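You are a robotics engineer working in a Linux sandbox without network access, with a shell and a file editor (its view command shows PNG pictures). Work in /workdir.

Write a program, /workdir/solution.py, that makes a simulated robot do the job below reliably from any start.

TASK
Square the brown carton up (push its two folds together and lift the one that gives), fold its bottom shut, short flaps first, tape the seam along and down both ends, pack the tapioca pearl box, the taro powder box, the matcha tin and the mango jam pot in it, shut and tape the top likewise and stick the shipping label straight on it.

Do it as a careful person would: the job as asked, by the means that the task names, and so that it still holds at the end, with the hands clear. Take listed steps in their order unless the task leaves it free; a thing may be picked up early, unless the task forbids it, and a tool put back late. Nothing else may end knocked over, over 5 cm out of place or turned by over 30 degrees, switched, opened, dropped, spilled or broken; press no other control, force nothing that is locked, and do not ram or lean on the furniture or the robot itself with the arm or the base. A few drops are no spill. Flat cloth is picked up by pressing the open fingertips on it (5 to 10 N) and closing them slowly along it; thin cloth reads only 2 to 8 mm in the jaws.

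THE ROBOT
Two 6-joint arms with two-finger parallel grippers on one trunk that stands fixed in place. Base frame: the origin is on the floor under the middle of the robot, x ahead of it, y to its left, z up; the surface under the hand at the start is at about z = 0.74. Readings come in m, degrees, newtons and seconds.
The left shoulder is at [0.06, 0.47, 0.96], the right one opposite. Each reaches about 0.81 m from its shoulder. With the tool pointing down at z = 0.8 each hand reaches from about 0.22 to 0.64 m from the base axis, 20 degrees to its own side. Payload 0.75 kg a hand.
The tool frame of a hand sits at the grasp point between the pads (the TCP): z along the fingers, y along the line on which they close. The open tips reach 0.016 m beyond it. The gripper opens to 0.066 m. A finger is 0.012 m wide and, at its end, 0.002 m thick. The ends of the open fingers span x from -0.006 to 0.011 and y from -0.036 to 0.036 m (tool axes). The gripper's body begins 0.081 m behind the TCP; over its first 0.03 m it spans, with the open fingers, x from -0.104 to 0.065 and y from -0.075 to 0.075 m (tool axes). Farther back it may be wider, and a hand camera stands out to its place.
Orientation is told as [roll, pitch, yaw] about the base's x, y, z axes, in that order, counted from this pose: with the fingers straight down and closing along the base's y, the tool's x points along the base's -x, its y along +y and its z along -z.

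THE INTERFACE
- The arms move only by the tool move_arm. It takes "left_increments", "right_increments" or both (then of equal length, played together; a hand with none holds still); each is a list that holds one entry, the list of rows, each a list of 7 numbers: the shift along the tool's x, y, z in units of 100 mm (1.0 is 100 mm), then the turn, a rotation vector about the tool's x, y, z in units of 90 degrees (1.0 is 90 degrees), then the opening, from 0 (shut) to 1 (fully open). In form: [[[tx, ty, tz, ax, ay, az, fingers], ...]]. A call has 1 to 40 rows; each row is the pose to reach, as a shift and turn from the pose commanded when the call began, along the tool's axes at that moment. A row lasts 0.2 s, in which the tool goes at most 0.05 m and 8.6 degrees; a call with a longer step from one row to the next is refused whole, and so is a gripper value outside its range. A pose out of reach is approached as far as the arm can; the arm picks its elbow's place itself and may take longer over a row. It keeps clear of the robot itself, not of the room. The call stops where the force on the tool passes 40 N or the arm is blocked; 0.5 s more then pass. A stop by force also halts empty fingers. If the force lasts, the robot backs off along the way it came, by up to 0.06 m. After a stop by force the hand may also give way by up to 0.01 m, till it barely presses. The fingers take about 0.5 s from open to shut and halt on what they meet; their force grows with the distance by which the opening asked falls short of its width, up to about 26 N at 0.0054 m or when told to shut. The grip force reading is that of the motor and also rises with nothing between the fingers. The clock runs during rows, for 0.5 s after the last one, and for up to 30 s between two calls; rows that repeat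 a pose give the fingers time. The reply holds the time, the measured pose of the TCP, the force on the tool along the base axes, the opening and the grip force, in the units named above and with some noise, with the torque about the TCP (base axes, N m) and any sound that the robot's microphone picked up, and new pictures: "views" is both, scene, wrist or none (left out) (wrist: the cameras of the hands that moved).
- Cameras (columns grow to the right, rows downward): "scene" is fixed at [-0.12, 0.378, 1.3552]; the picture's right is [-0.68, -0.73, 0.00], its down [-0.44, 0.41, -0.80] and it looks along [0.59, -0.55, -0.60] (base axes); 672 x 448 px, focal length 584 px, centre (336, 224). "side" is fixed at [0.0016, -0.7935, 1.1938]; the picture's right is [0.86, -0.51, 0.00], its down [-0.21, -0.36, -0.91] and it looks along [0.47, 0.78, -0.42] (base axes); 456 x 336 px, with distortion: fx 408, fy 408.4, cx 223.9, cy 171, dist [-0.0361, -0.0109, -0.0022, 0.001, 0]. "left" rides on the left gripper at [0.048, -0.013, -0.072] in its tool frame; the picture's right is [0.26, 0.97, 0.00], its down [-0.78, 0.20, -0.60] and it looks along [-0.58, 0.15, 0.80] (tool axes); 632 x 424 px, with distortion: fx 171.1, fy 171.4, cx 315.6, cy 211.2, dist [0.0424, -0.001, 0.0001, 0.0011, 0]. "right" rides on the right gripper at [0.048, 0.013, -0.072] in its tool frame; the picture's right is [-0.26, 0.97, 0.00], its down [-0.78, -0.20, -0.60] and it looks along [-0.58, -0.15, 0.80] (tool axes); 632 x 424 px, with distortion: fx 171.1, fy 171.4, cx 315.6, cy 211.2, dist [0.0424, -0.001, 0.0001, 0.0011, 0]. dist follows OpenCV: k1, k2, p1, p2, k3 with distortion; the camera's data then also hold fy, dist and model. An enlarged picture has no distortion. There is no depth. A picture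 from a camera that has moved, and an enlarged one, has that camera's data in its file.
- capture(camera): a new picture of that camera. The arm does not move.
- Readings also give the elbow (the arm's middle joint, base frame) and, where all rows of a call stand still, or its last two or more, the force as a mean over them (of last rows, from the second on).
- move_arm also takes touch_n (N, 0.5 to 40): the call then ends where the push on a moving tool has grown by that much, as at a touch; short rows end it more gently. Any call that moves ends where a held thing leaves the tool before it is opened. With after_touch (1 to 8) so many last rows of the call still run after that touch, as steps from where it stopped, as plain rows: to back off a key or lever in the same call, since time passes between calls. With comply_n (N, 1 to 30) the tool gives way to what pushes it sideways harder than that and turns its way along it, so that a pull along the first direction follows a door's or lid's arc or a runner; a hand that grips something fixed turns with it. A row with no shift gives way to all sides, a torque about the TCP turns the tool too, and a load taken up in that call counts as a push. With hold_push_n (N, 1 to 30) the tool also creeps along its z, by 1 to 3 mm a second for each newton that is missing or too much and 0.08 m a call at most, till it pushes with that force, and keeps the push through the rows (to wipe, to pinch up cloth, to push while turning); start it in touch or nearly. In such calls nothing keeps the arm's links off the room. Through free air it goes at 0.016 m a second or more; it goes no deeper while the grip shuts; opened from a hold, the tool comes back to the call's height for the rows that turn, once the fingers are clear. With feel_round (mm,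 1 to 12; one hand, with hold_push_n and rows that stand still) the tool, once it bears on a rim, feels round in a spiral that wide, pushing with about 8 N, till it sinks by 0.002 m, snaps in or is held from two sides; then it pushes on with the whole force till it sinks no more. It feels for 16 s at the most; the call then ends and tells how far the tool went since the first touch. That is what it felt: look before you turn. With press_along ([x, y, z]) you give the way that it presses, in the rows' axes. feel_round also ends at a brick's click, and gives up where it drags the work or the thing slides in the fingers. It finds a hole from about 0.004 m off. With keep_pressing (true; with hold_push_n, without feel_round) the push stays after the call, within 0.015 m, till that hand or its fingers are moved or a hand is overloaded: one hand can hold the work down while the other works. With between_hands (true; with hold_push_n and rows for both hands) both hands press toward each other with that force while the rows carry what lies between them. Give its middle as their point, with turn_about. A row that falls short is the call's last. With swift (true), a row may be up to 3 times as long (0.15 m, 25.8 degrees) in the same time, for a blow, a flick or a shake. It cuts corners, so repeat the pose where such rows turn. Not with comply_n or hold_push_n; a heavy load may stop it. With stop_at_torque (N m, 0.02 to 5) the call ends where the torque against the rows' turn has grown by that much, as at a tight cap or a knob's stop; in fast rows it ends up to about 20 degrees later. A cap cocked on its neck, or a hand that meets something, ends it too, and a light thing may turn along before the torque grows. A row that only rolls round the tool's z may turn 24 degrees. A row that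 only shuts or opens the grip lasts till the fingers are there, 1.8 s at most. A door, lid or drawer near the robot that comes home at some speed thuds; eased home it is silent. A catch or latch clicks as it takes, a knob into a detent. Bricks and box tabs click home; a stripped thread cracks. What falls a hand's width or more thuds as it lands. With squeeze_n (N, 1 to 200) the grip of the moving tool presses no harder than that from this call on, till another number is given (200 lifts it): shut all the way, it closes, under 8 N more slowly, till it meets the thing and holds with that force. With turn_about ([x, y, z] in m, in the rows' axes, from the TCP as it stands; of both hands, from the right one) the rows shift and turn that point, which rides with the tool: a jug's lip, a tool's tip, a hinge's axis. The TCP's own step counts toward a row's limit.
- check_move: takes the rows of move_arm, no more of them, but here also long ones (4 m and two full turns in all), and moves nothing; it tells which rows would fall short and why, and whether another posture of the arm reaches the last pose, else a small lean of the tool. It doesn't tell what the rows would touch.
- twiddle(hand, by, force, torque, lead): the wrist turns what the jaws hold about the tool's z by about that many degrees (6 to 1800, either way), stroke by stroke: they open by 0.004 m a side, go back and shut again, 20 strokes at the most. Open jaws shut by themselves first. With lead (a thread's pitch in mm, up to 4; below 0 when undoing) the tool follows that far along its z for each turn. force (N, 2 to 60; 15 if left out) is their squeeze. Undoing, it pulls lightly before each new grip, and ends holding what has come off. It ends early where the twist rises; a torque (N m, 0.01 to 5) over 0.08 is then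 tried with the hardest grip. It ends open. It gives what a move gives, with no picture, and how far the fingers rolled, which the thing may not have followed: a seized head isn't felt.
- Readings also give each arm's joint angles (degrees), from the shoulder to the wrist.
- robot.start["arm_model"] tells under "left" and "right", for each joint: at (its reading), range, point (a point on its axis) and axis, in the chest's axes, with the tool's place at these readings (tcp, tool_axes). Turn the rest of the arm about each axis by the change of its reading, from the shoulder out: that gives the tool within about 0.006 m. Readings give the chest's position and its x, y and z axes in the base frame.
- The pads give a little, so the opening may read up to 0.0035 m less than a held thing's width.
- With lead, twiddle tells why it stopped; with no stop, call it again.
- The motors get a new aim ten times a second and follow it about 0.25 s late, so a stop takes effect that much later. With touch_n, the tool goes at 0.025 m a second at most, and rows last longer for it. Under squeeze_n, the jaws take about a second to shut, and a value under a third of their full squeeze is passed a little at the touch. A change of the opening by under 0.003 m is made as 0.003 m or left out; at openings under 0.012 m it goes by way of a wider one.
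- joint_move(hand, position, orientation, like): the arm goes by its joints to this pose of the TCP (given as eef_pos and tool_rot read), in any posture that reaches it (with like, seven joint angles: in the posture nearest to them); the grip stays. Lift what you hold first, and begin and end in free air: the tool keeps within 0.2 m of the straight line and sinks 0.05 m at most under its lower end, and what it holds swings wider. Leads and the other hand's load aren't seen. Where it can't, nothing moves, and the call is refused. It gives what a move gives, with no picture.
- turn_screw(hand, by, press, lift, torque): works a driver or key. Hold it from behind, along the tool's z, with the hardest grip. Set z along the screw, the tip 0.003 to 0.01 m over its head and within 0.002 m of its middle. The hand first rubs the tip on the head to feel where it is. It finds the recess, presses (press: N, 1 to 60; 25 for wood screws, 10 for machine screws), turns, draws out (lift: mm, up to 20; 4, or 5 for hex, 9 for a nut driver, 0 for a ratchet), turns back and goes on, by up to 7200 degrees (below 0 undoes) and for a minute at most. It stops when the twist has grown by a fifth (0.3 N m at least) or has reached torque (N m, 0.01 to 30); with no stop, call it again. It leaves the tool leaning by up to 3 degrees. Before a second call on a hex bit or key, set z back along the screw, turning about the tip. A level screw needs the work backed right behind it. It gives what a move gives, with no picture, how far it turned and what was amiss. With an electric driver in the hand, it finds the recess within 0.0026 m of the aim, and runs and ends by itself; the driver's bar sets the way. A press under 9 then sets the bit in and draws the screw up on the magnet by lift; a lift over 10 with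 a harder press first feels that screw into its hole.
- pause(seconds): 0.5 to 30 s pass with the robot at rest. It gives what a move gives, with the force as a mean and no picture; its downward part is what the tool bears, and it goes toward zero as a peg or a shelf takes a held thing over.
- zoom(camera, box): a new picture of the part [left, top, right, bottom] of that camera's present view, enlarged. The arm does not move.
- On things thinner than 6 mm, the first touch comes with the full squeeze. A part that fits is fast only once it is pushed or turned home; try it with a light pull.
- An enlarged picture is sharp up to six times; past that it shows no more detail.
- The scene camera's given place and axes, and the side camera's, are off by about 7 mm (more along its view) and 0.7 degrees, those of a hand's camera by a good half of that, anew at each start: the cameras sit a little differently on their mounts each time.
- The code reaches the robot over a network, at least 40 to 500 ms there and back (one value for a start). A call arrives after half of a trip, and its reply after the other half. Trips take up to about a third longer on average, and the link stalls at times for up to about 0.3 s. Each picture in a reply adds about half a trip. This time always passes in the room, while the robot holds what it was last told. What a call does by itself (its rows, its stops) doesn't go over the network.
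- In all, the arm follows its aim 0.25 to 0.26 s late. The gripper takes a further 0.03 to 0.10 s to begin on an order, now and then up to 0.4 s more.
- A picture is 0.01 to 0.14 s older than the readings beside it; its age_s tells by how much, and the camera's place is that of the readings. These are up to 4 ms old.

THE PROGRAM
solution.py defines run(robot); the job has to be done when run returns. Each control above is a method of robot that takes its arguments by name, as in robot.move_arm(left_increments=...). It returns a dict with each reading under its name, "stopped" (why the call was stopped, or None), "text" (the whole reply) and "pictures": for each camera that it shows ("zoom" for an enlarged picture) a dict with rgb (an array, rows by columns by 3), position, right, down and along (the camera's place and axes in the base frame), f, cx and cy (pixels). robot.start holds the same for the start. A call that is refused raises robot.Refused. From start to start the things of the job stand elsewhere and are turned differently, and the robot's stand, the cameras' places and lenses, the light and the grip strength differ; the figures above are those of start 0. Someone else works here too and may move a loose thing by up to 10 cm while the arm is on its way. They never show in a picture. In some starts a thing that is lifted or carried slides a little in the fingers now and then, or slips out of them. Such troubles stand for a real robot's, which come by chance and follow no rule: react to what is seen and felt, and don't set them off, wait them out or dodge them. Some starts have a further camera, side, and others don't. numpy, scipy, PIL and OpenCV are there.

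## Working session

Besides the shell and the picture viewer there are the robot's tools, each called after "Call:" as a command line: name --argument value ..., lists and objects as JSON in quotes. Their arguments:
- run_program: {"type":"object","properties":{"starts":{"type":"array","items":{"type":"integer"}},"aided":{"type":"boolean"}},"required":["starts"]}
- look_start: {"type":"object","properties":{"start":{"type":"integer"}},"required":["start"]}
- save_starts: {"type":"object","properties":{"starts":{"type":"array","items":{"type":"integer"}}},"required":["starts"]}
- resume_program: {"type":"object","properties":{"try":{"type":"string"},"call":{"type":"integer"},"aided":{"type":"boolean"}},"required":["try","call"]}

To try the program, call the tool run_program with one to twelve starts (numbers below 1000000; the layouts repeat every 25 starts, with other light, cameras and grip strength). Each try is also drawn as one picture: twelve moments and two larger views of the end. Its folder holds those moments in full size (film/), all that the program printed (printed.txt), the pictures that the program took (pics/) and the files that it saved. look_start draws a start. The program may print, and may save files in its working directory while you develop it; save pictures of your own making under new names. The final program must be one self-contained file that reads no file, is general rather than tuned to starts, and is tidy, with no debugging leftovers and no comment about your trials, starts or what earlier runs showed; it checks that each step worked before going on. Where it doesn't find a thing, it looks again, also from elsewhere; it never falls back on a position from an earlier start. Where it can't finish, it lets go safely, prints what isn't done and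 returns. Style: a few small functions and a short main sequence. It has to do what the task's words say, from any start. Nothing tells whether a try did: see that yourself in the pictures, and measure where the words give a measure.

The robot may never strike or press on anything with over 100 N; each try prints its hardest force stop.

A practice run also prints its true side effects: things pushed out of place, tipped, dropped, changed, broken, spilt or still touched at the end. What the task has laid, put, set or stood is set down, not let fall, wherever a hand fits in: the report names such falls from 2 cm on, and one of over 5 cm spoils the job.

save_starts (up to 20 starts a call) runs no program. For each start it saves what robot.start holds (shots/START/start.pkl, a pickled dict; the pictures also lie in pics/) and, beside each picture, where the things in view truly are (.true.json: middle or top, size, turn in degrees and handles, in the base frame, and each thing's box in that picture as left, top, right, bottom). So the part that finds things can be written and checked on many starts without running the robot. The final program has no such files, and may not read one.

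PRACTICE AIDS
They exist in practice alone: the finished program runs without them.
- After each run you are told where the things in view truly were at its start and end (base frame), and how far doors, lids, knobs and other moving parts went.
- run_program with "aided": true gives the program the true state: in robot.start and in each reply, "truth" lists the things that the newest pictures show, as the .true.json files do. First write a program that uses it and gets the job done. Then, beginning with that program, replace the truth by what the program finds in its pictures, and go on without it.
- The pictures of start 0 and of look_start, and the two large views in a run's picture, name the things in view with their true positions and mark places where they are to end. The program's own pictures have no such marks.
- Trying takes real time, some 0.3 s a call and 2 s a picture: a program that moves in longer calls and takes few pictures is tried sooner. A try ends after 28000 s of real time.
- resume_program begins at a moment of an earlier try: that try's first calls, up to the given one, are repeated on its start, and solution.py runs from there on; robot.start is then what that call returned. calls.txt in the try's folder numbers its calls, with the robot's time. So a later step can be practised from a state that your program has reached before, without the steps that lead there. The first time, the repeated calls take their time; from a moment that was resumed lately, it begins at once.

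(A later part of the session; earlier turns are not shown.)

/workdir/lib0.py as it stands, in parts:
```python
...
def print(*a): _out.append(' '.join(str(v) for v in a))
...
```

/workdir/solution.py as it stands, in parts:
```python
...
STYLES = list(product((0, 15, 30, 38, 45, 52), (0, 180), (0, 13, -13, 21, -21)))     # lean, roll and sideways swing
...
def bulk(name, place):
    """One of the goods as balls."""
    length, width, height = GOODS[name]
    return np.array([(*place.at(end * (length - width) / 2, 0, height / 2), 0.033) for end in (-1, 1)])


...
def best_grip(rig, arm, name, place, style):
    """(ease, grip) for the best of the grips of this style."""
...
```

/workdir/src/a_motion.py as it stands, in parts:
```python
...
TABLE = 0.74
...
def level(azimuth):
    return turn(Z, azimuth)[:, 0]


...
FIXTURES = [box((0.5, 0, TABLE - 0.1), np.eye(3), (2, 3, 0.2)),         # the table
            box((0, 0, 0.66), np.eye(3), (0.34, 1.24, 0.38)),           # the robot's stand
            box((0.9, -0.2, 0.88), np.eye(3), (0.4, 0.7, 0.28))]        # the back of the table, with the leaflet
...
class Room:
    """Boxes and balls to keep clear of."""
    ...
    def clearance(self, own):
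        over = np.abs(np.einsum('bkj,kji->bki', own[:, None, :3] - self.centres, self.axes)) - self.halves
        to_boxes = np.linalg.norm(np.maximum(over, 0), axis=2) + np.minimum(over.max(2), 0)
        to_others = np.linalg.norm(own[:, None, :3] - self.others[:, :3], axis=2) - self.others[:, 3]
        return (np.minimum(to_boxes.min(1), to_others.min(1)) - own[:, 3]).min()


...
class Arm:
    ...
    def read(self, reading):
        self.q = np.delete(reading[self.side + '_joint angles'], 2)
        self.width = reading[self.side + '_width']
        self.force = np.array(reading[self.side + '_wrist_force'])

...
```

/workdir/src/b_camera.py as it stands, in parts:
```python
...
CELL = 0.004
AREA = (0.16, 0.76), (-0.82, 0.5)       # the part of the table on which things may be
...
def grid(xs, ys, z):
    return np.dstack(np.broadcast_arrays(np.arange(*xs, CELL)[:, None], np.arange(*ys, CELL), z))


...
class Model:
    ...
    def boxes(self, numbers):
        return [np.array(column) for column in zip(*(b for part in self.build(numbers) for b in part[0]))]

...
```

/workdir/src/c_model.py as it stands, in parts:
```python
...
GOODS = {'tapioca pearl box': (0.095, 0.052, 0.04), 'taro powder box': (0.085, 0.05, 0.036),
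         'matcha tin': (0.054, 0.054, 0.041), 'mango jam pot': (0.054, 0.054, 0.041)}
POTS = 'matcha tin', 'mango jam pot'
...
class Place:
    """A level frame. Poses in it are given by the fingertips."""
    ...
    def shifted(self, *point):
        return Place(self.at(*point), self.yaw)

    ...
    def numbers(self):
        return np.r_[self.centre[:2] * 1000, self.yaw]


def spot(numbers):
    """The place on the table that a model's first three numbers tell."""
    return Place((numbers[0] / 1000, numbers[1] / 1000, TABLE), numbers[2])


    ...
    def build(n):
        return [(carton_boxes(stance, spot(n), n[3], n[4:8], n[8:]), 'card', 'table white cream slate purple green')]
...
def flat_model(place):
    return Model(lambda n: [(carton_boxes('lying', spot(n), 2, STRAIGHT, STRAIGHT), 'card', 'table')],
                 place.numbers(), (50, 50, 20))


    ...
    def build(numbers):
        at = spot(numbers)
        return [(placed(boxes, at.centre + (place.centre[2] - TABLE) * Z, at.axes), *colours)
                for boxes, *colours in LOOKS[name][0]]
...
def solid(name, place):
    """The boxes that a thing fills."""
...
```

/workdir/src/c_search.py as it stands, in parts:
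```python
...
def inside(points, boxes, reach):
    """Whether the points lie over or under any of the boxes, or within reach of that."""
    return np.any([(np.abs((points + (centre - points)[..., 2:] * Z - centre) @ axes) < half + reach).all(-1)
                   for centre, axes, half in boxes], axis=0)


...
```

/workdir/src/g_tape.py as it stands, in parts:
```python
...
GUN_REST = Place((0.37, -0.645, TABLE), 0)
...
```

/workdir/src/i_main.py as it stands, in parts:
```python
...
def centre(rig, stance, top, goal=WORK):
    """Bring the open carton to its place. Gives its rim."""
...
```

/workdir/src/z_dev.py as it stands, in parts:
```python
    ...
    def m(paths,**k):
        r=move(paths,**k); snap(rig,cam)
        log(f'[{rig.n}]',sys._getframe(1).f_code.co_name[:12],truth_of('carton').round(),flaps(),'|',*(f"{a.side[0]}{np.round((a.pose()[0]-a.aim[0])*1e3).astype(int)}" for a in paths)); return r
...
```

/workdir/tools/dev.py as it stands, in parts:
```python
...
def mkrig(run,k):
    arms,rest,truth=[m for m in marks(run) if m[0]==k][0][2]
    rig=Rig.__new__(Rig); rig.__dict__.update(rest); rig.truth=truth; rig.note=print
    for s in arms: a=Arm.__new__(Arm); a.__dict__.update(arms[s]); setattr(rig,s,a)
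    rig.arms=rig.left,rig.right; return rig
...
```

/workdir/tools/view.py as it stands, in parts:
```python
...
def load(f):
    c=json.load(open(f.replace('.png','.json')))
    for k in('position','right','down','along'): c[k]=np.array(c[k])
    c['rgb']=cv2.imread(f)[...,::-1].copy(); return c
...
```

```bash
cd /workdir && cat src/g_tape.py; cat tools/dev.py; ls runs/113_start7 runs/113_start7/film
```

```text
# ---------------------------------------------------------------- the tape gun

ROLLER = vec(0.228, -0.0325, 0)         # from the middle of the handle: x along it, z along the roll's axis
GUN = [(0.1245, 0.0265, 0, 0.06), (0.18, -0.015, 0, 0.035), (0.217, -0.025, 0, 0.033), (-0.05, 0, 0, 0.022),
       (0, 0, 0, 0.022)]
GUN_HEIGHT = 0.029
GUN_GRASP = vec(0.0406, 0, 0.001), tool(0, 42, 180)
GUN_REST = Place((0.37, -0.645, TABLE), 0)
END = LENGTH / 2 + CARD + 0.012         # the roller's middle when it touches an end wall


def handle_pose(place, rot, height=0.0, grip=None):
    return place.at(*(GUN_GRASP[0] + (GUN_HEIGHT + height) * Z)), place.axes @ rot, grip


def grasp_gun(rig, rot, name='tape gun', width=0.02):
    """The hand leans outward as far as it must to get there."""
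    arm, place = rig.right, rig.places[name]
    across = place.axes.T @ unit(np.cross(place.centre - SHOULDER['right'], Z))
    rot = max((turn(across, lean) @ rot for lean in range(0, 36, 5)),
              key=lambda rot: min(8, margin(arm.joints_for(*handle_pose(place, rot, 0.09)[:2]))))
    rig.travel(arm, *handle_pose(place, rot, 0.09, 0.8))
    place = confirm(rig, arm, name)
    rig.move({arm: [handle_pose(place, rot, 0.06), handle_pose(place, rot)]}, step=0.012)
    shut_on(rig, arm, name, width)
    del rig.things[name]
    return place


def leave_gun(rig, place):
    rig.release([rig.right], 0.8, 0.09)
    rig.places['tape gun'] = place
    locate(rig, 'tape gun', [look(rig, rig.right)])


def turn_gun_over(rig):
    """Raised by the end of its handle, it swings down in the fingers; the hand rolls over and lays it back."""
    def swing(roll):
        return [(GUN_REST.at(0.24, 0, 0.036) - 0.275 * turn(Y, rise)[:, 0], tool(0, 0.75 * rise - 10, roll), None)
                for rise in range(0, 76, 5)]

    grasp_gun(rig, tool(0, -10, 180), 'upturned gun')
    rig.move({rig.right: swing(180) + [swing(roll)[-1] for roll in (90, 0)] + swing(0)[::-1]}, step=0.012)
    leave_gun(rig, GUN_REST)


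def tip_gun_down(rig):
    """It stands on the rim of its roll: draw it to its place and lean it over till it settles on its plate."""
    arm, rot, place = rig.right, tool(0, -10), GUN_REST.shifted(-0.05, 0, 0)
    grasp_gun(rig, rot, 'gun on edge', 0.032)
    rig.move({arm: [handle_pose(place, rot), handle_pose(place, turn(X, 50) @ rot, 0.012)]}, step=0.012)
    rig.go(arm, grip=0.8)
    rig.go(arm, arm.aim[0] - 0.06 * arm.aim[1][:, 2])
    rig.go(arm, *handle_pose(GUN_REST, rot, 0.05))
    leave_gun(rig, GUN_REST)


def slide_gun(rig, goal):
    """Bring it along the table to this place, unless it is there."""
    if 'gun on edge' in rig.things:
        tip_gun_down(rig)
    if 'upturned gun' in rig.things:
        turn_gun_over(rig)
    for tries_left in (2, 1, 0):
        if rig.places['tape gun'].near(goal, 0.025, 12):
            return
        if not tries_left:
            raise Failed('the tape gun is not at its place')
        grasp_gun(rig, tool(0, -10))
        rig.move({rig.right: [handle_pose(goal, tool(0, -10))]}, step=0.012)
        leave_gun(rig, goal)


def carry_gun(arm, grasp):
    """grasp: the hand's pose in the gun's frame."""
    def in_hand(point):
        return grasp[1].T @ (point - grasp[0])

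    arm.load = [(*in_hand(ball[:3]), ball[3]) for ball in GUN]
    arm.weight, arm.point = (3.0, in_hand(vec(0.105, 0.01, 0))), in_hand(ROLLER)


def see_grasp(rig):
    """The gun sags in the fingers. Gives the hand's pose in the gun's frame."""
    view = look(rig, rig.right)
    pos, rot = rig.right.pose()

    def grasp(n):
        return GUN_GRASP[0] + n[:3] / 1000, rotmat(np.radians(n[3:])) @ GUN_GRASP[1]

    def build(n):
        at, own = grasp(n)
        axes = rot @ own.T
        return [(placed(boxes, pos - axes @ (at + GUN_HEIGHT * Z), axes), *colours)
                for boxes, *colours in LOOKS['tape gun'][0]]

    model = Model(build, (-3, 0, -1, 0, -7, -1), (3, 1, 3, 1, 7, 1), 0.008)
    fit([view], model, (24, 12, 6, 3, 2))
    rig.note('grasp', model)
    if model.share < 0.3:
        raise Failed('the tape gun does not sit well in the fingers')
    carry_gun(rig.right, grasp(model.numbers))
    return grasp(model.numbers)


def gun_pose(top, grasp, along, height, slope):
    """The roller is at this point of the seam; at slope 90 the handle stands straight over it."""
    axes = top.axes @ turn(Y, slope) @ turn(X, 90)
    return top.at(along, 0, height) + axes @ (grasp[0] - ROLLER), axes @ grasp[1], None


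def take_gun(rig, top):
    """Bring it to the carton's far end."""
    slide_gun(rig, GUN_REST)
    arm, place = rig.right, grasp_gun(rig, GUN_GRASP[1])
    carry_gun(arm, GUN_GRASP)
    arm.source = arm.aim
    rig.move({arm: [handle_pose(place, GUN_GRASP[1], 0.12)]}, step=0.012)
    rig.travel(arm, *gun_pose(top, see_grasp(rig), END + 0.025, 0.05, 100))


def put_gun_down(rig, place=GUN_REST):
    arm = rig.right
    if arm.load:
        rig.travel(arm, *handle_pose(GUN_REST, GUN_GRASP[1], 0.11))
        rig.move({arm: [handle_pose(GUN_REST, GUN_GRASP[1], 0.03)]}, step=0.012)
        arm.unload()
        rig.move({arm: [handle_pose(GUN_REST, GUN_GRASP[1])]}, step=0.008)
        leave_gun(rig, GUN_REST)
    slide_gun(rig, place)


def hold_aside(rig, top):
    """The left hand leaves the seam and bears on the carton next to it."""
    left, rot = rig.left, tool(-65, 65)
    left.push = 0 * Z
    rig.move({left: [(left.aim[0] + top.axes @ vec(0, aside, 0.03), None, None) for aside in (0, 0.1)]})
    rig.move({left: [top.pose(vec(0, 0.064, height), rot) for height in (0.02, 0)]}, step=0.015)
    bear_down(rig, left, 18)


class Strip:
    """A strip of tape, laid part by part. Each part gives whether it has stuck: tape that sticks is heard to rip
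    off the roll every few centimetres, and a strip that ends is heard to snap."""

    def __init__(self, rig, top):
        self.rig, self.top, self.grasp = rig, top, see_grasp(rig)
        self.steepest = next((slope for slope in range(135, 110, -3) if margin(
            rig.right.joints_for(*gun_pose(top, self.grasp, END + 0.012, -0.035, slope)[:2])) > 12), 110)

    def roll(self, points, push=0 * X, step=0.008):
        """Lead the roller through these points. Gives what was heard."""
        self.rig.right.push = self.top.axes @ push
        poses = [gun_pose(self.top, self.grasp, along, height, min(slope, self.steepest))
                 for along, height, slope in points]
        reply = self.rig.move({self.rig.right: poses}, step=step)
        return ''.join(line for line in reply['text'].splitlines() if line.startswith('heard'))

    def sticks(self, *legs):
        sounds = ''.join(self.roll(*leg) for leg in legs)
        return sounds.count('rip') >= 3 and 'snap' not in sounds

    def far_wall(self):
        self.roll([(END + 0.025, 0.05, 100), (END + 0.025, -0.02, 120)], step=0.025)
        for push in (4.5, 6, 7):
            self.roll([(END + 0.012, -0.035, 135)], step=0.025)
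            self.roll([(END - 0.002, -0.034, 135)], (1 - push) * X, 0.004)
            if 'rip' in self.roll([(END - 0.002, 0, 135)], Z - push * X):
                return True
        return False

    def far_half(self):
        round_the_edge = (END - 0.001, 0.012, 130), (END - 0.005, 0.03, 125), (END - 0.018, 0.028, 120)
        return self.sticks((round_the_edge, Z - 2 * X),
                           ([(END - 0.02, 0.012, 120)], -2 * X - 6 * Z),
                           ([(0.07, 0.012, 100), (0.01, 0.012, 85)], -1.5 * X - 6 * Z))

    def near_half(self):
        hold_aside(self.rig, self.top)
        return self.sticks(([(-0.06, 0.012, 65), (-0.105, 0.012, 45), (-0.125, 0.012, 35)], -0.5 * X - 5 * Z),
                           ([(-0.142, 0.008, 30)], -Z),
                           ([(-0.142, -0.006, 30), (-0.13, -0.006, 30)], 0 * X),
                           ([(0.008 - END, -0.006, 30)], 5 * X))

    def near_wall(self):
        for push in (5, 6.5, 8):
            self.roll([(0.008 - END, -0.006, 30)], push * X)
            if 'rip' in self.roll([(0.008 - END, -0.039, 30)], push * X - Z):
                return True
        return False

    def cut_off(self):
        arm = self.rig.right
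        along, height, _ = self.top.axes.T @ (arm.aim[0] + arm.aim[1] @ arm.point - self.top.centre)
        if along < -LENGTH / 2:
            self.roll([(-END - 0.025, height, 40)])
            self.roll([(-END - 0.04, 0.05, 45), (-END - 0.025, 0.12, 58)], step=0.015)
        else:
            self.roll([(along + 0.02, 0.05, 100)])


def lay_tape(rig, top):
    """One strip from the far wall over the top and down the near wall; a second one if that is not whole."""
    for _ in range(2):
        strip = Strip(rig, top)
        whole = strip.far_wall() and strip.far_half() and strip.near_half() and strip.near_wall()
        strip.cut_off()
        if whole:
            return
    raise Failed('the tape does not stick')
import sys,glob,pickle,json
src=''.join(open(f).read() for f in sorted(glob.glob('/workdir/src/[a-y]_*.py')))
exec(compile(src,'src','exec'))
np.set_printoptions(precision=3, suppress=True, linewidth=200)
def getlog(run): return pickle.load(open(f'/workdir/runs/{run}/log.pkl','rb'))
def loadpic(f):
    c=json.load(open(f.replace('.png','.json')))
    for k in('position','right','down','along'): c[k]=np.array(c[k])
    c['rgb']=cv2.imread(f)[...,::-1].copy(); return c
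import types
_m=sys.modules['devplace']=types.ModuleType('devplace'); _m.Place=Place
def marks(run): return pickle.load(open(f'/workdir/runs/{run}/marks.pkl','rb'))
def mkrig(run,k):
    arms,rest,truth=[m for m in marks(run) if m[0]==k][0][2]
    rig=Rig.__new__(Rig); rig.__dict__.update(rest); rig.truth=truth; rig.note=print
    for s in arms: a=Arm.__new__(Arm); a.__dict__.update(arms[s]); setattr(rig,s,a)
    rig.arms=rig.left,rig.right; return rig
KO=np.array([(-.005,0,-.161,.051),(-.099,0,-.11,.031),(0,.027,-.019,.044),(0,-.027,-.019,.044),(0,.032,-.079,.057),(0,-.032,-.079,.057)])
def ko(pos,rot):
    p=pos+KO[:,:3]@rot.T; o=np.stack([p[:,0]-.167,p[:,2]-.823],-1)
    return np.linalg.norm(np.maximum(o,0),axis=-1)+np.minimum(o.max(-1),0)-KO[:,3]
runs/113_start7:
calls.txt
film
film.png
log.pkl
marks.pkl
out.txt
pics
printed.txt
solution.py

runs/113_start7/film:
00_0s.png
01_25s.png
02_44s.png
03_69s.png
04_87s.png
05_107s.png
06_130s.png
07_165s.png
08_199s.png
09_237s.png
10_280s.png
11_319s.png
```

```bash
cd /workdir && cat runs/113_start7/out.txt | cut -c1-200 | tail -60
```

```text
== 0 survey at call 0
[54] flat [ 399.1 -181.6   19.4] share 0.97
[54] tapioc 320 68 28 sh 0.70 e 8 1 0  
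[54] taro p 421 26 81 sh 0.82 e 8 2 0  
[54] matcha 353 173 0 sh 0.98 e 8 2 0  
[54] mango  462 138 0 sh 0.78 e 8 2 0  
[54] label 611 42 -19 sh 0.72 e 8 1 0  
[54] tape g 347 -661 24 sh 0.86 e 8 1 0  
== 1 make_room at call 54
[57] tape g 346 -662 24 sh 0.85 e 7 0 0  
[64] tape g 369 -644 0 sh 0.83 e 8 0 0  
[68] taro p 516 39 74 sh 1.00 e 8 2 0  
[68] RETRY Failed('the taro powder box is not where it was')
[129] round tape gun [ 370.  -643.1    0.2] share 0.86
[129] round tapioca pearl box [319.8  68.1  28.1] share 0.73
[129] round taro powder box [516.7  38.3  73.2] share 0.95
[129] round matcha tin [352.5 173.    0. ] share 0.97
[129] round mango jam pot [461.4 137.8   0. ] share 0.80
[129] RETRY Failed('the taro powder box is out of reach')
FAIL Failed('the taro powder box is out of reach') attempt:1699 > make_room:1714 > clear_way:1340 > shift:1326 > plan_carry:1288
```

View /workdir/runs/113_start7/film/11_319s.png

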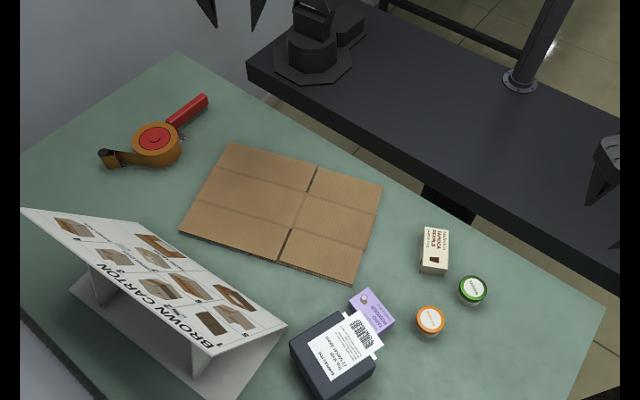

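```bash
cd /workdir && sed -n 1,110p src/d_square.py; ls exp tools
```

```text
# ---------------------------------------------------------------- squaring the carton

WORK = Place((0.34, -0.162, TABLE), -38)        # where both hands reach all of the carton
PACK = Place((0.35, -0.2, TABLE), -25)          # where the right hand reaches all of its inside
ROOMY = 0.04 * X                                # a skewed carton stands further out, clear of the robot
PINCH = tool(22, 90, -90)                       # takes the upper flap of a lying carton


def rim_of(place, stance):
    """The frame of a standing carton at the height of its upper folds."""
    return place.shifted(0, 0, STANCES[stance][1] + HEIGHT / 2)


def slant(angle):
    """From the middle of a standing carton to the middle of its left wall, if its corners have this angle."""
    return level(angle) * (WIDTH + CARD) / 2


def pin_pose(flat, inward=0.0, height=0.005):
    """The left fingertips at the narrow ledge that the lowest flap shows. A lying carton's x points away."""
    return flat.pose(vec(inward - HEIGHT / 2 - FLAP, 0.045, height), tool(-15, 43, 72), 0)


def fold_pose(flat, angle, depth, height=0.0):
    """The lower right finger is so deep under the right fold, which has risen by this angle."""
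    rot = tool(90, 45, 90)
    fold = -LENGTH / 2 * Y + CARD * Z + turn(X, -angle) @ vec(-0.015, -WIDTH - 0.001, -CARD)
    return flat.pose(fold + turn(X, -max(angle, 45)) @ Y * depth + height * Z + OPEN / 2 * rot[:, 1], rot, 1)


def upper_edge(angle):
    """The point at which the upper flap of a carton that lies on its side is taken."""
    return vec(-HEIGHT / 2 - FLAP, 0.06 - WIDTH * np.cos(np.radians(angle)), WIDTH * np.sin(np.radians(angle)) + 0.005)


def opening_place(rig):
    """Where the left hand reaches the flat carton, clear of the robot, and the carton has room to rise."""
    outline = [(0.137, y, 0) for y in np.linspace(-0.29, 0.14, 12)] + [(x, 0.15, 0) for x in (0, 0.05, 0.1)]
    outline.append((-0.145, 0.045, 0))

    def merit(flat):
        q = rig.left.joints_for(*pin_pose(flat, -0.012, 0.001)[:2])
        return min(1, spare(rig, [flat.at(*point) for point in outline]) / 0.015, (margin(q - rig.left.offset) - 5) / 9,
                   rig.left.leeway(q, -9 * Z) / 0.02, (flat.at(-0.137, -0.29, 0)[0] - 0.17) / 0.03,
                   (flat.centre[0] - 0.37) / 0.08) - flat.at(-0.1, 0, 0)[1]

    return max((spot(n) for n in product(range(420, 481, 5), range(-230, -119, 10), range(-24, 1, 3))), key=merit)


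def bear_down(rig, arm, force):
    """Press on what is just below. Gives the height at which the fingertips come to rest."""
    arm.push = -force * Z
    rig.move({arm: [(None, None, None)] * 2})
    return arm.tips()[2] - TABLE


def press_pose(flat, height=0.011, tilt=1.2):
    """Astride the lower layer's hinge, the flat carton rocks till both right fingertips bear on it."""
    return flat.pose(vec(-0.03, -LENGTH / 2, height), turn(X, tilt) @ tool(0), 1)


def press_flat(rig, flat, tilt=1.2):
    rig.travel(rig.right, *press_pose(flat, 0.06, tilt))
    rig.move({rig.right: [press_pose(flat, tilt=tilt)]}, step=0.012)
    bear_down(rig, rig.right, 14)


def lift_off(rig, arm, height=0.05):
    arm.push = 0 * Z
    rig.move({arm: [(arm.aim[0] + up * Z, None, None) for up in (0.003, height)]})


def drag_flat(rig, goal):
    """Slide the flat carton under the right fingertips till it lies at the goal. Gives its place."""
    for tries, tilt in enumerate((1.2, 1.2, 2.5, 0, 1.8, 0.6)):
        flat = find_carton(rig, flat_model(rig.places['carton']), rig.arms)
        if flat.near(goal, 0.007 + 0.002 * tries, 3 + 0.5 * tries):
            return flat
        press_flat(rig, flat, tilt)
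        start, end = (press_pose(place, tilt=tilt) for place in (flat, goal))
        way = end[0] - start[0]
        rig.right.push += 6 * way / max(0.02, np.linalg.norm(way))      # against the friction
        rig.move({rig.right: [start, end]}, step=0.008)
        lift_off(rig, rig.right)
        rig.places['carton'] = goal
    raise Failed('the flat carton does not slide')


def pin_flat(rig, flat):
    """While the right hand holds the carton, the left fingertips glide over the ledge as far as they can."""
    left = rig.left
    rig.travel(left, *pin_pose(flat, -0.012, 0.07))
    press_flat(rig, flat.shifted(0.03, 0.04, 0), 0)
    rig.move({left: [pin_pose(flat, -0.012, 0.001)]}, step=0.008)
    table = bear_down(rig, left, 9)
    for height in table + vec(0.006, 0.0075, 0.0045, 0.006):
        left.push = 0 * Z
        rig.move({left: [pin_pose(flat, -0.012, 0.02), pin_pose(flat, -0.008, height + 0.003)]}, step=0.008)
        height += left.aim[0][2] - left.pose()[0][2]
        rig.move({left: [pin_pose(flat, -0.008, height), pin_pose(flat, 0.007, height)]}, step=0.002)
        for force in (3, 10):
            left.push = flat.axes @ vec(3, 0, -force)
            rig.move({left: [pin_pose(flat, 0.007, table + 0.002)] * 2})
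        rig.note('in', (flat.axes.T @ (rig.left.tips() - flat.at(-HEIGHT / 2 - FLAP, 0.045, table)) * 1e3).round(1), round(table * 1e3, 1))
        if 0.0012 < left.tips()[2] - TABLE - table < 0.0055:
            left.push -= 4.5 * Z
            rig.go(left)
            return lift_off(rig, rig.right)
exp:
_r.py
all.py
drop_gun.py
e1.py
e10.py
e11.py
e12.py
e13.py
e14.py
e15.py
e16.py
e17.py
e18.py
e19.py
e2.py
e20.py
e21.py
e22.py
e23.py
e24.py
e25.py
e26.py
e27.py
e28.py
e29.py
e3.py
e30.py
e31.py
e32.py
e33.py
e34.py
e35.py
e36.py
e4.py
e5.py
e6.py
e7.py
e8.py
e9.py
flip.py
fliplib.py
gun.py
gunlib.py
insp.py
k2.py
lf.py
look_ends.py
p1.py
res.py
t1.py
t2.py
x.py

tools:
brief.sh
calib1.py
calib2.py
crop.py
data.py
dev.py
drops.py
dry.py
ends.py
film.sh
final.sh
fl.py
gtrace.py
hist.py
last.sh
low.py
mk.sh
mont.py
out.sh
res.sh
sag.py
snd.py
sub.py
tab.py
trace.py
view.py
zooms.py
```

```bash
cd /workdir && ls tmp | head -100; grep -l "plan_carry" tmp/*.py; grep -c "not where it was\|something is in the way" runs/10[4-9]_*/printed.txt runs/113_*/printed.txt | grep -v ':0' | head -40; ls -d runs/10[4-9]_* | wc -l
```

```text
006_start3.png
006_start9.png
a.txt
c9.py
cal_075_start0.pkl
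cal_075_start12.pkl
cal_075_start15.pkl
cal_075_start18.pkl
cal_075_start21.pkl
cal_075_start24.pkl
cal_075_start3.pkl
cal_075_start4.pkl
cal_075_start8.pkl
cal_075_start9.pkl
calib.pkl
cals.pkl
cov.py
d1.py
d2.py
design.py
design2.py
dl.txt
dr.txt
edge.py
edge2.py
ends.py
f1.py
fa.py
fb.py
flip1.py
flip2.py
flip3.py
flip4.py
flip5.py
flip6.py
free.pkl
free.png
g1.py
g2.py
g3.py
g4.py
g5.py
g6.py
gs.py
gun.py
gun2.py
homes.pkl
inside.py
ko.py
ko2.py
ko3.py
ko4.py
lay.py
layouts.pkl
lb.py
lf.py
lf2.py
m.png
m1.png
m14.py
m2.png
obs.pkl
op.py
p1.py
p2.py
pin.py
pin2.py
pin3.py
pin4.py
pin5.py
pin6.py
q17.py
s1.py
s2.py
sg.py
slip.py
sv.py
t1.py
t2.py
tw.py
v1.py
v10.py
v11.py
v12.py
v2.py
v3.py
v4.py
v5.py
v6.py
v7.py
v8.py
v9.py
w1.py
w2.py
w3.py
w4.py
w5.py
w6.py
w7.py
w8.py
tmp/g2.py
tmp/g3.py
tmp/g5.py
tmp/g6.py
runs/108_start200/printed.txt:1
runs/108_start203/printed.txt:1
runs/108_start208/printed.txt:1
runs/109_start310/printed.txt:1
runs/109_start322/printed.txt:1
runs/113_start22/printed.txt:2
runs/113_start7/printed.txt:1
41
```

```bash
cd /workdir && cat tmp/g6.py; cat tmp/g5.py | head -40; cat runs/10[4-9]_*/printed.txt runs/11[0-3]_*/printed.txt | sort | uniq -c | sort -rn; for r in runs/10[4-9]_*/; do [ -f $r/marks.pkl ] && echo -n "$(basename $r) "; done
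```

```text
import os
exec(open('/workdir/tools/dev.py').read())
import time,copy
from multiprocessing import Pool
base=mkrig('098_start4',1)
def truth(s): return {t['name']:t for f in glob.glob(f'/workdir/shots/{s}/pics/*.true.json') for t in (lambda j:j['things'] if isinstance(j,dict) else j)(json.load(open(f)))}
def one(job):
    global shift
    s,seed=job; rng=np.random.default_rng(seed*25+s); victim=list(GOODS)[rng.integers(4)] if seed else None
    rig=copy.deepcopy(base); rig.note=lambda*a:0; T=truth(s); rig.things={}; rig.places={}; out=[]
    for n in GOODS: rig.places[n]=Place((*T[n]['centre'][:2],TABLE),T[n]['yaw']); rig.things[n]=solid(n,rig.places[n])
    t=T['shipping label']; rig.things['label']=solid('label',Place((*t['centre'][:2],TABLE),t['yaw']+90))
    t=T['brown carton']; flat=rig.places['carton']=Place((*t['centre'][:2],TABLE),t['yaw']+90); m=flat_model(flat); rig.things['carton']=m.build(m.numbers)[0][0]
    cells=grid(*AREA,TABLE); near=max(.2,min(.295,min(p.centre[0] for p in rig.places.values())-.06))
    free=(cells[...,0]>near)&(cells[...,1]<.44)&(cells[...,0]<.68)&~inside(cells,rig.things['label'],0); rig.spare=CELL*distance_transform_edt(free)
    rig.places['tape gun']=rig.places['home of the gun']=GUN_REST
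    def shift(rig,name,spots):
        plan=plan_carry(rig,name,spots)
        if not plan: raise Failed(name+' out of reach')
        arm,grip,place,last=plan; e=best_grip(rig,arm,name,rig.places[name],grip[1:])[0]; e2=best_grip(rig,arm,name,place,last[1:])[0]
        out.append(f'{name[:3]}{arm.side[0].upper()}{grip[3] or ""}:{min(e,e2):.1f}>({place.numbers()[0]:.0f},{place.numbers()[1]:.0f})'); rig.places[name]=place; rig.things[name]=solid(name,place)
    try:
        make_room(rig); out.append('||')
        c=carton_model('upright',PACK); rig.things['carton']=c.build(c.numbers)[0][0]
        for name in GOODS:
            if name==victim:
                for _ in range(100):
                    P=Place(rig.places[name].centre+rng.uniform(.05,.1)*level(rng.uniform(0,360)),rig.places[name].yaw+rng.uniform(-30,30))
                    if Room(rig.boxes(name)).clearance(bulk(name,P))>0.004 and spare(rig,bulk(name,P))>.03 and not inside(bulk(name,P)[:,:3],rig.things['label'],.025).any(): break
                rig.places[name]=P; rig.things[name]=solid(name,P); out.append('MOVED'+str(P.numbers().round()))
            packing=lambda place:best_grip(rig, rig.right, name, place, PACKING)
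            if packing(rig.places[name])[0] < 0.4: shift(rig, name, [(min(merit, packing(place)[0]), place) for merit, place in free_spots(rig, name, *HANDY)])
            out.append('%.1f'%packing(rig.places[name])[0]); del rig.things[name]
    except Failed as e: out.append('FAIL '+str(e))
    return f'{s} '+' '.join(out)
with Pool(os.cpu_count()) as P:
    R=P.map(one,[(s,seed) for s in range(25) for seed in range(int(sys.argv[1]),int(sys.argv[2]))],1)
print(len(R))
import re
for l in R:
    if 'FAIL' in l or re.search(r'[: ](0\.[012]|-0\.\d)',l): print(l[:230])
exec(open('/workdir/tools/dev.py').read())
import time,copy
from multiprocessing import Pool
base=mkrig('098_start4',1)
def truth(s): return {t['name']:t for f in glob.glob(f'/workdir/shots/{s}/pics/*.true.json') for t in (lambda j:j['things'] if isinstance(j,dict) else j)(json.load(open(f)))}
def one(s):
    global shift
    rig=copy.deepcopy(base); rig.note=lambda*a:0; T=truth(s); rig.things={}; rig.places={}; out=[]
    for n in GOODS: rig.places[n]=Place((*T[n]['centre'][:2],TABLE),T[n]['yaw']); rig.things[n]=solid(n,rig.places[n])
    t=T['shipping label']; rig.things['label']=solid('label',Place((*t['centre'][:2],TABLE),t['yaw']+90))
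    t=T['brown carton']; flat=rig.places['carton']=Place((*t['centre'][:2],TABLE),t['yaw']+90); m=flat_model(flat); rig.things['carton']=m.build(m.numbers)[0][0]
    cells=grid(*AREA,TABLE); near=max(.2,min(.295,min(p.centre[0] for p in rig.places.values())-.06))
    free=(cells[...,0]>near)&(cells[...,1]<.44)&(cells[...,0]<.68)&~inside(cells,rig.things['label'],0); rig.spare=CELL*distance_transform_edt(free)
    rig.places['tape gun']=rig.places['home of the gun']=GUN_REST
    def shift(rig,name,spots):
        plan=plan_carry(rig,name,spots)
        if not plan: raise Failed(name+' out of reach')
        arm,grip,place,last=plan; e=best_grip(rig,arm,name,rig.places[name],grip[1:])[0]; e2=best_grip(rig,arm,name,place,last[1:])[0]
        out.append(f'{name[:3]}{arm.side[0].upper()}{grip[3] or ""}:{min(e,e2):.1f}>({place.numbers()[0]:.0f},{place.numbers()[1]:.0f})'); rig.places[name]=place; rig.things[name]=solid(name,place)
    try:
        make_room(rig); out.append('||')
        c=carton_model('upright',PACK); rig.things['carton']=c.build(c.numbers)[0][0]
        for name in GOODS:
            packing=lambda place:best_grip(rig, rig.right, name, place, PACKING)
            if packing(rig.places[name])[0] < 0.4: shift(rig, name, [(min(merit, packing(place)[0]), place) for merit, place in free_spots(rig, name, *HANDY)])
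            out.append('%.1f'%packing(rig.places[name])[0]); del rig.things[name]
    except Failed as e: out.append('FAIL '+str(e))
    return f'{s} '+' '.join(out)
with Pool(4) as P:
    for l in P.map(one,(2,4,8,12,15,24)): print(l)
     21 Trying again: the tape gun is not to be seen.
     10 The carton is packed, taped and labelled.
      9 Trying again: an arm was stopped.
      4 Trying again: a pose is out of reach.
      2 Trying again: the tapioca pearl box is not where it was.
      2 Trying again: the tape gun is not where it was.
      1 Trying again: the taro powder box is not where it was.
      1 Trying again: the taro powder box is not in the fingers.
      1 Trying again: the tapioca pearl box is not in the fingers.
      1 Trying again: the tape gun is not in the fingers.
      1 Trying again: the matcha tin is not where it was.
      1 Trying again: the matcha tin is not in the fingers.
      1 Trying again: the mango jam pot is not where it was.
      1 Trying again: the carton does not open.
      1 Trying again: something is in the way of the hand at the gun on edge.
104_start13 104_start16 104_start18 104_start19 104_start20 104_start21 104_start22 104_start23 104_start24 105_start13 105_start15 105_start23 106_start102 106_start104 106_start106 106_start113 106_start114 106_start121 107_start102 109_start213 109_start305 109_start307 109_start310 109_start311 109_start312 109_start314 109_start316 109_start317 109_start318 109_start320 109_start322 
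```

```bash
cd /workdir && cat > tmp/g7.py <<'E'
import os
exec(open('/workdir/tools/dev.py').read())
import time,copy
from multiprocessing import Pool
base=mkrig('098_start4',1)
def truth(s): return {t['name']:t for f in glob.glob(f'/workdir/shots/{s}/pics/*.true.json') for t in (lambda j:j['things'] if isinstance(j,dict) else j)(json.load(open(f)))}
def setup(s,seed):
    rng=np.random.default_rng(seed*25+s); name=list(GOODS)[rng.integers(4)]
    rig=copy.deepcopy(base); rig.note=lambda*a:0; T=truth(s); rig.things={}; rig.places={}
    for n in GOODS: rig.places[n]=Place((*T[n]['centre'][:2],TABLE),T[n]['yaw']); rig.things[n]=solid(n,rig.places[n])
    t=T['shipping label']; rig.places['label']=Place((*t['centre'][:2],TABLE),t['yaw']+90); rig.things['label']=solid('label',rig.places['label'])
    t=T['brown carton']; flat=rig.places['carton']=Place((*t['centre'][:2],TABLE),t['yaw']+90); m=flat_model(flat); rig.things['carton']=m.build(m.numbers)[0][0]
    cells=grid(*AREA,TABLE); near=max(.2,min(.295,min(p.centre[0] for p in rig.places.values())-.06))
    free=(cells[...,0]>near)&(cells[...,1]<.44)&(cells[...,0]<.68)&~inside(cells,rig.things['label'],0); rig.spare=CELL*distance_transform_edt(free)
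    rig.places['tape gun']=rig.places['home of the gun']=GUN_REST
    for _ in range(200):
        P=Place(rig.places[name].centre+rng.uniform(.05,.1)*level(rng.uniform(0,360)),rig.places[name].yaw+rng.uniform(-20,20))
        b=bulk(name,P); b[:,3]=.028
        if Room(rig.boxes(name)).clearance(b)>0.002 and b[:,0].min()>near+.03 and b[:,1].max()<.41: break
    else: return None,None
    rig.places[name]=P; rig.things[name]=solid(name,P)
    return rig,name
def anytake(rig,name,styles=STYLES):
    best=-9
    for st in styles:
        for arm in rig.arms:
            best=max(best,best_grip(rig,arm,name,rig.places[name],st)[0])
            if best>.3: return best
    return best
def one(job):
    rig,name=setup(*job)
    if not rig: return None
    return job,name,rig.places[name].numbers().round(),anytake(rig,name)
if __name__=='__main__' and len(sys.argv)>1:
    with Pool(2) as P: R=[r for r in P.map(one,[(s,seed) for s in range(25) for seed in range(int(sys.argv[1]))],4) if r]
    bad=[r for r in R if r[3]<=0]; print(len(R),len(bad)); pickle.dump(bad,open('/workdir/tmp/bad.pkl','wb'))
    for r in bad: print(*r)
E
time python3 tmp/g7.py 24
```

```text
600 21
(4, 2) taro powder box [531. -10.  -3.] -0.026070156485272528
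(4, 6) taro powder box [658. -82. -21.] -0.2393371828651476
(4, 18) taro powder box [642. -15. -19.] -0.3979746944784654
(7, 4) tapioca pearl box [378. 101.  25.] -0.02341860709565822
(7, 8) tapioca pearl box [383.  97.  22.] -0.0682299731221493
(8, 10) matcha tin [667. -43. -40.] -0.09810561531093696
(8, 12) matcha tin [674. -29. -20.] -0.3205666474658648
(11, 8) tapioca pearl box [488. 153.  99.] -0.12946923324577767
(11, 16) tapioca pearl box [523.  99.  97.] -0.3737728005063423
(12, 2) taro powder box [ 524.   54. -108.] -0.007937225230407421
(15, 1) matcha tin [ 711. -114.   24.] -0.1003748241203931
(15, 3) matcha tin [692. -24.  50.] -0.46759999999999996
(15, 4) matcha tin [669. -50.  47.] -0.0684026669504874
(15, 13) tapioca pearl box [567. 156.  11.] -0.0036886275862190133
(15, 22) matcha tin [709. -95.  53.] -0.21517703563317525
(21, 11) tapioca pearl box [429. 226.  46.] -0.005538717671559373
(24, 3) mango jam pot [ 688. -140. -118.] -0.0035231868138907883
(24, 4) mango jam pot [ 720. -111. -105.] -0.2266435628235979
(24, 11) mango jam pot [ 700.  -82. -106.] -0.1896911848726893
(24, 17) mango jam pot [ 690. -100. -133.] -0.0027002822181123065
(24, 19) mango jam pot [ 698. -112. -106.] -0.0020366954582812014
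real	0m44.269s
user	1m16.169s
sys	0m2.190s
```

```bash
cd /workdir && cat > tmp/g8.py <<'E'
import sys; sys.argv=sys.argv[:1]
exec(open('/workdir/tmp/g7.py').read())
bad=pickle.load(open('/workdir/tmp/bad.pkl','rb'))
def real():
    rig=mkrig('113_start7',1); n='taro powder box'; rig.places[n]=spot((516.7,38.3,73.2)); rig.things[n]=solid(n,rig.places[n]); return rig,n
def ev(job):
    rig,name=setup(*job) if job else real(); out={}
    out['lean60']=anytake(rig,name,list(product((60,68),(0,180),(0,13,-13,21,-21))))
    if name not in POTS:
        P=rig.places[name]; b=-9
        for d in(-.025,.025):
            rig.places[name]=P.shifted(d,0,0); b=max(b,anytake(rig,name))
        rig.places[name]=P; out['off']=b
    keep=dict(rig.things)
    for n in GOODS:
        if n!=name: del rig.things[n]
    out['alone']=anytake(rig,name)
    rig.things={}; f=FIXTURES.pop(); out['free']=anytake(rig,name); FIXTURES.append(f); rig.things=keep
    f=FIXTURES.pop(); out['noback']=anytake(rig,name); FIXTURES.append(f)
    return f"{job} {name[:5]} {rig.places[name].numbers().round()} label {rig.places['label'].numbers().round()} "+' '.join(f'{k} {v:.2f}' for k,v in out.items())
with Pool(2) as P:
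    for l in P.map(ev,[None]+[b[0] for b in bad],1): print(l)
E
time python3 tmp/g8.py
```

```text
multiprocessing.pool.RemoteTraceback: 
"""
Traceback (most recent call last):
  File "/workdir/tmp/g8.py", line 18, in ev
    rig.things={}; f=FIXTURES.pop(); out['free']=anytake(rig,name); FIXTURES.append(f); rig.things=keep
                                                 ~~~~~~~^^^^^^^^^^
  File "<string>", line 27, in anytake
  File "src", line 1273, in best_grip
  File "src", line 1273, in <genexpr>
  File "src", line 1271, in ease
  File "src", line 308, in ease
  File "src", line 154, in __init__
ValueError: not enough values to unpack (expected 3, got 0)
"""

The above exception was the direct cause of the following exception:

Traceback (most recent call last):
  File "/workdir/tmp/g8.py", line 22, in <module>
    for l in P.map(ev,[None]+[b[0] for b in bad],1): print(l)
             ~~~~~^^^^^^^^^^^^^^^^^^^^^^^^^^^^^^^^^
ValueError: not enough values to unpack (expected 3, got 0)

real	0m20.516s
user	0m32.245s
sys	0m0.218s
```

```bash
cd /workdir && sed -i "s/rig.things={}; f=FIXTURES.pop()/rig.things={'x':FIXTURES[:1]+[]}; rig.things={'x':[box((9,9,9),np.eye(3),(1,1,1))]}; f=FIXTURES.pop()/" tmp/g8.py && time python3 tmp/g8.py
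```

```text
None taro  [517.  38.  73.] label [611.  42. -19.] lean60 -0.02 off 0.41 alone -0.00 free 0.39 noback -0.00
(4, 2) taro  [531. -10.  -3.] label [555.  90.   0.] lean60 -0.07 off 0.21 alone -0.03 free 0.31 noback -0.03
(4, 6) taro  [658. -82. -21.] label [555.  90.   0.] lean60 -0.49 off -0.04 alone -0.24 free -0.24 noback -0.24
(4, 18) taro  [642. -15. -19.] label [555.  90.   0.] lean60 -0.33 off -0.05 alone -0.40 free -0.40 noback -0.40
(7, 4) tapio [378. 101.  25.] label [603.  41. -19.] lean60 -0.01 off 0.37 alone 1.00 free 1.00 noback -0.02
(7, 8) tapio [383.  97.  22.] label [603.  41. -19.] lean60 -0.03 off 0.54 alone 1.00 free 1.00 noback -0.07
(8, 10) match [667. -43. -40.] label [601.  72.  21.] lean60 -0.09 alone -0.10 free -0.10 noback -0.10
(8, 12) match [674. -29. -20.] label [601.  72.  21.] lean60 -0.24 alone -0.32 free -0.32 noback -0.32
(11, 8) tapio [488. 153.  99.] label [577. 166.  10.] lean60 -0.14 off -0.06 alone -0.13 free 0.72 noback -0.13
(11, 16) tapio [523.  99.  97.] label [577. 166.  10.] lean60 -0.50 off 0.39 alone -0.37 free 0.45 noback -0.37
(12, 2) taro  [ 524.   54. -108.] label [605.  40.   0.] lean60 -0.01 off -0.00 alone -0.01 free 0.46 noback -0.01
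(15, 1) match [ 711. -114.   24.] label [576.  63.  10.] lean60 -0.08 alone -0.10 free -0.10 noback -0.10
(15, 3) match [692. -24.  50.] label [576.  63.  10.] lean60 -0.53 alone -0.47 free -0.47 noback -0.47
(15, 4) match [669. -50.  47.] label [576.  63.  10.] lean60 -0.06 alone -0.07 free -0.07 noback -0.07
(15, 13) tapio [567. 156.  11.] label [576.  63.  10.] lean60 -0.67 off -0.11 alone -0.00 free 0.41 noback -0.00
(15, 22) match [709. -95.  53.] label [576.  63.  10.] lean60 -0.16 alone -0.22 free -0.22 noback -0.22
(21, 11) tapio [429. 226.  46.] label [605. 190.   0.] lean60 0.04 off 0.37 alone 1.00 free 1.00 noback -0.01
(24, 3) mango [ 688. -140. -118.] label [605.  40.   0.] lean60 -0.00 alone -0.00 free 0.20 noback 0.20
(24, 4) mango [ 720. -111. -105.] label [605.  40.   0.] lean60 -0.18 alone -0.23 free -0.23 noback -0.23
(24, 11) mango [ 700.  -82. -106.] label [605.  40.   0.] lean60 -0.15 alone -0.19 free -0.19 noback -0.19
(24, 17) mango [ 690. -100. -133.] label [605.  40.   0.] lean60 -0.00 alone -0.00 free 0.03 noback 0.03
(24, 19) mango [ 698. -112. -106.] label [605.  40.   0.] lean60 -0.02 alone -0.00 free 0.02 noback 0.02
real	0m36.409s
user	0m57.914s
sys	0m0.205s
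```

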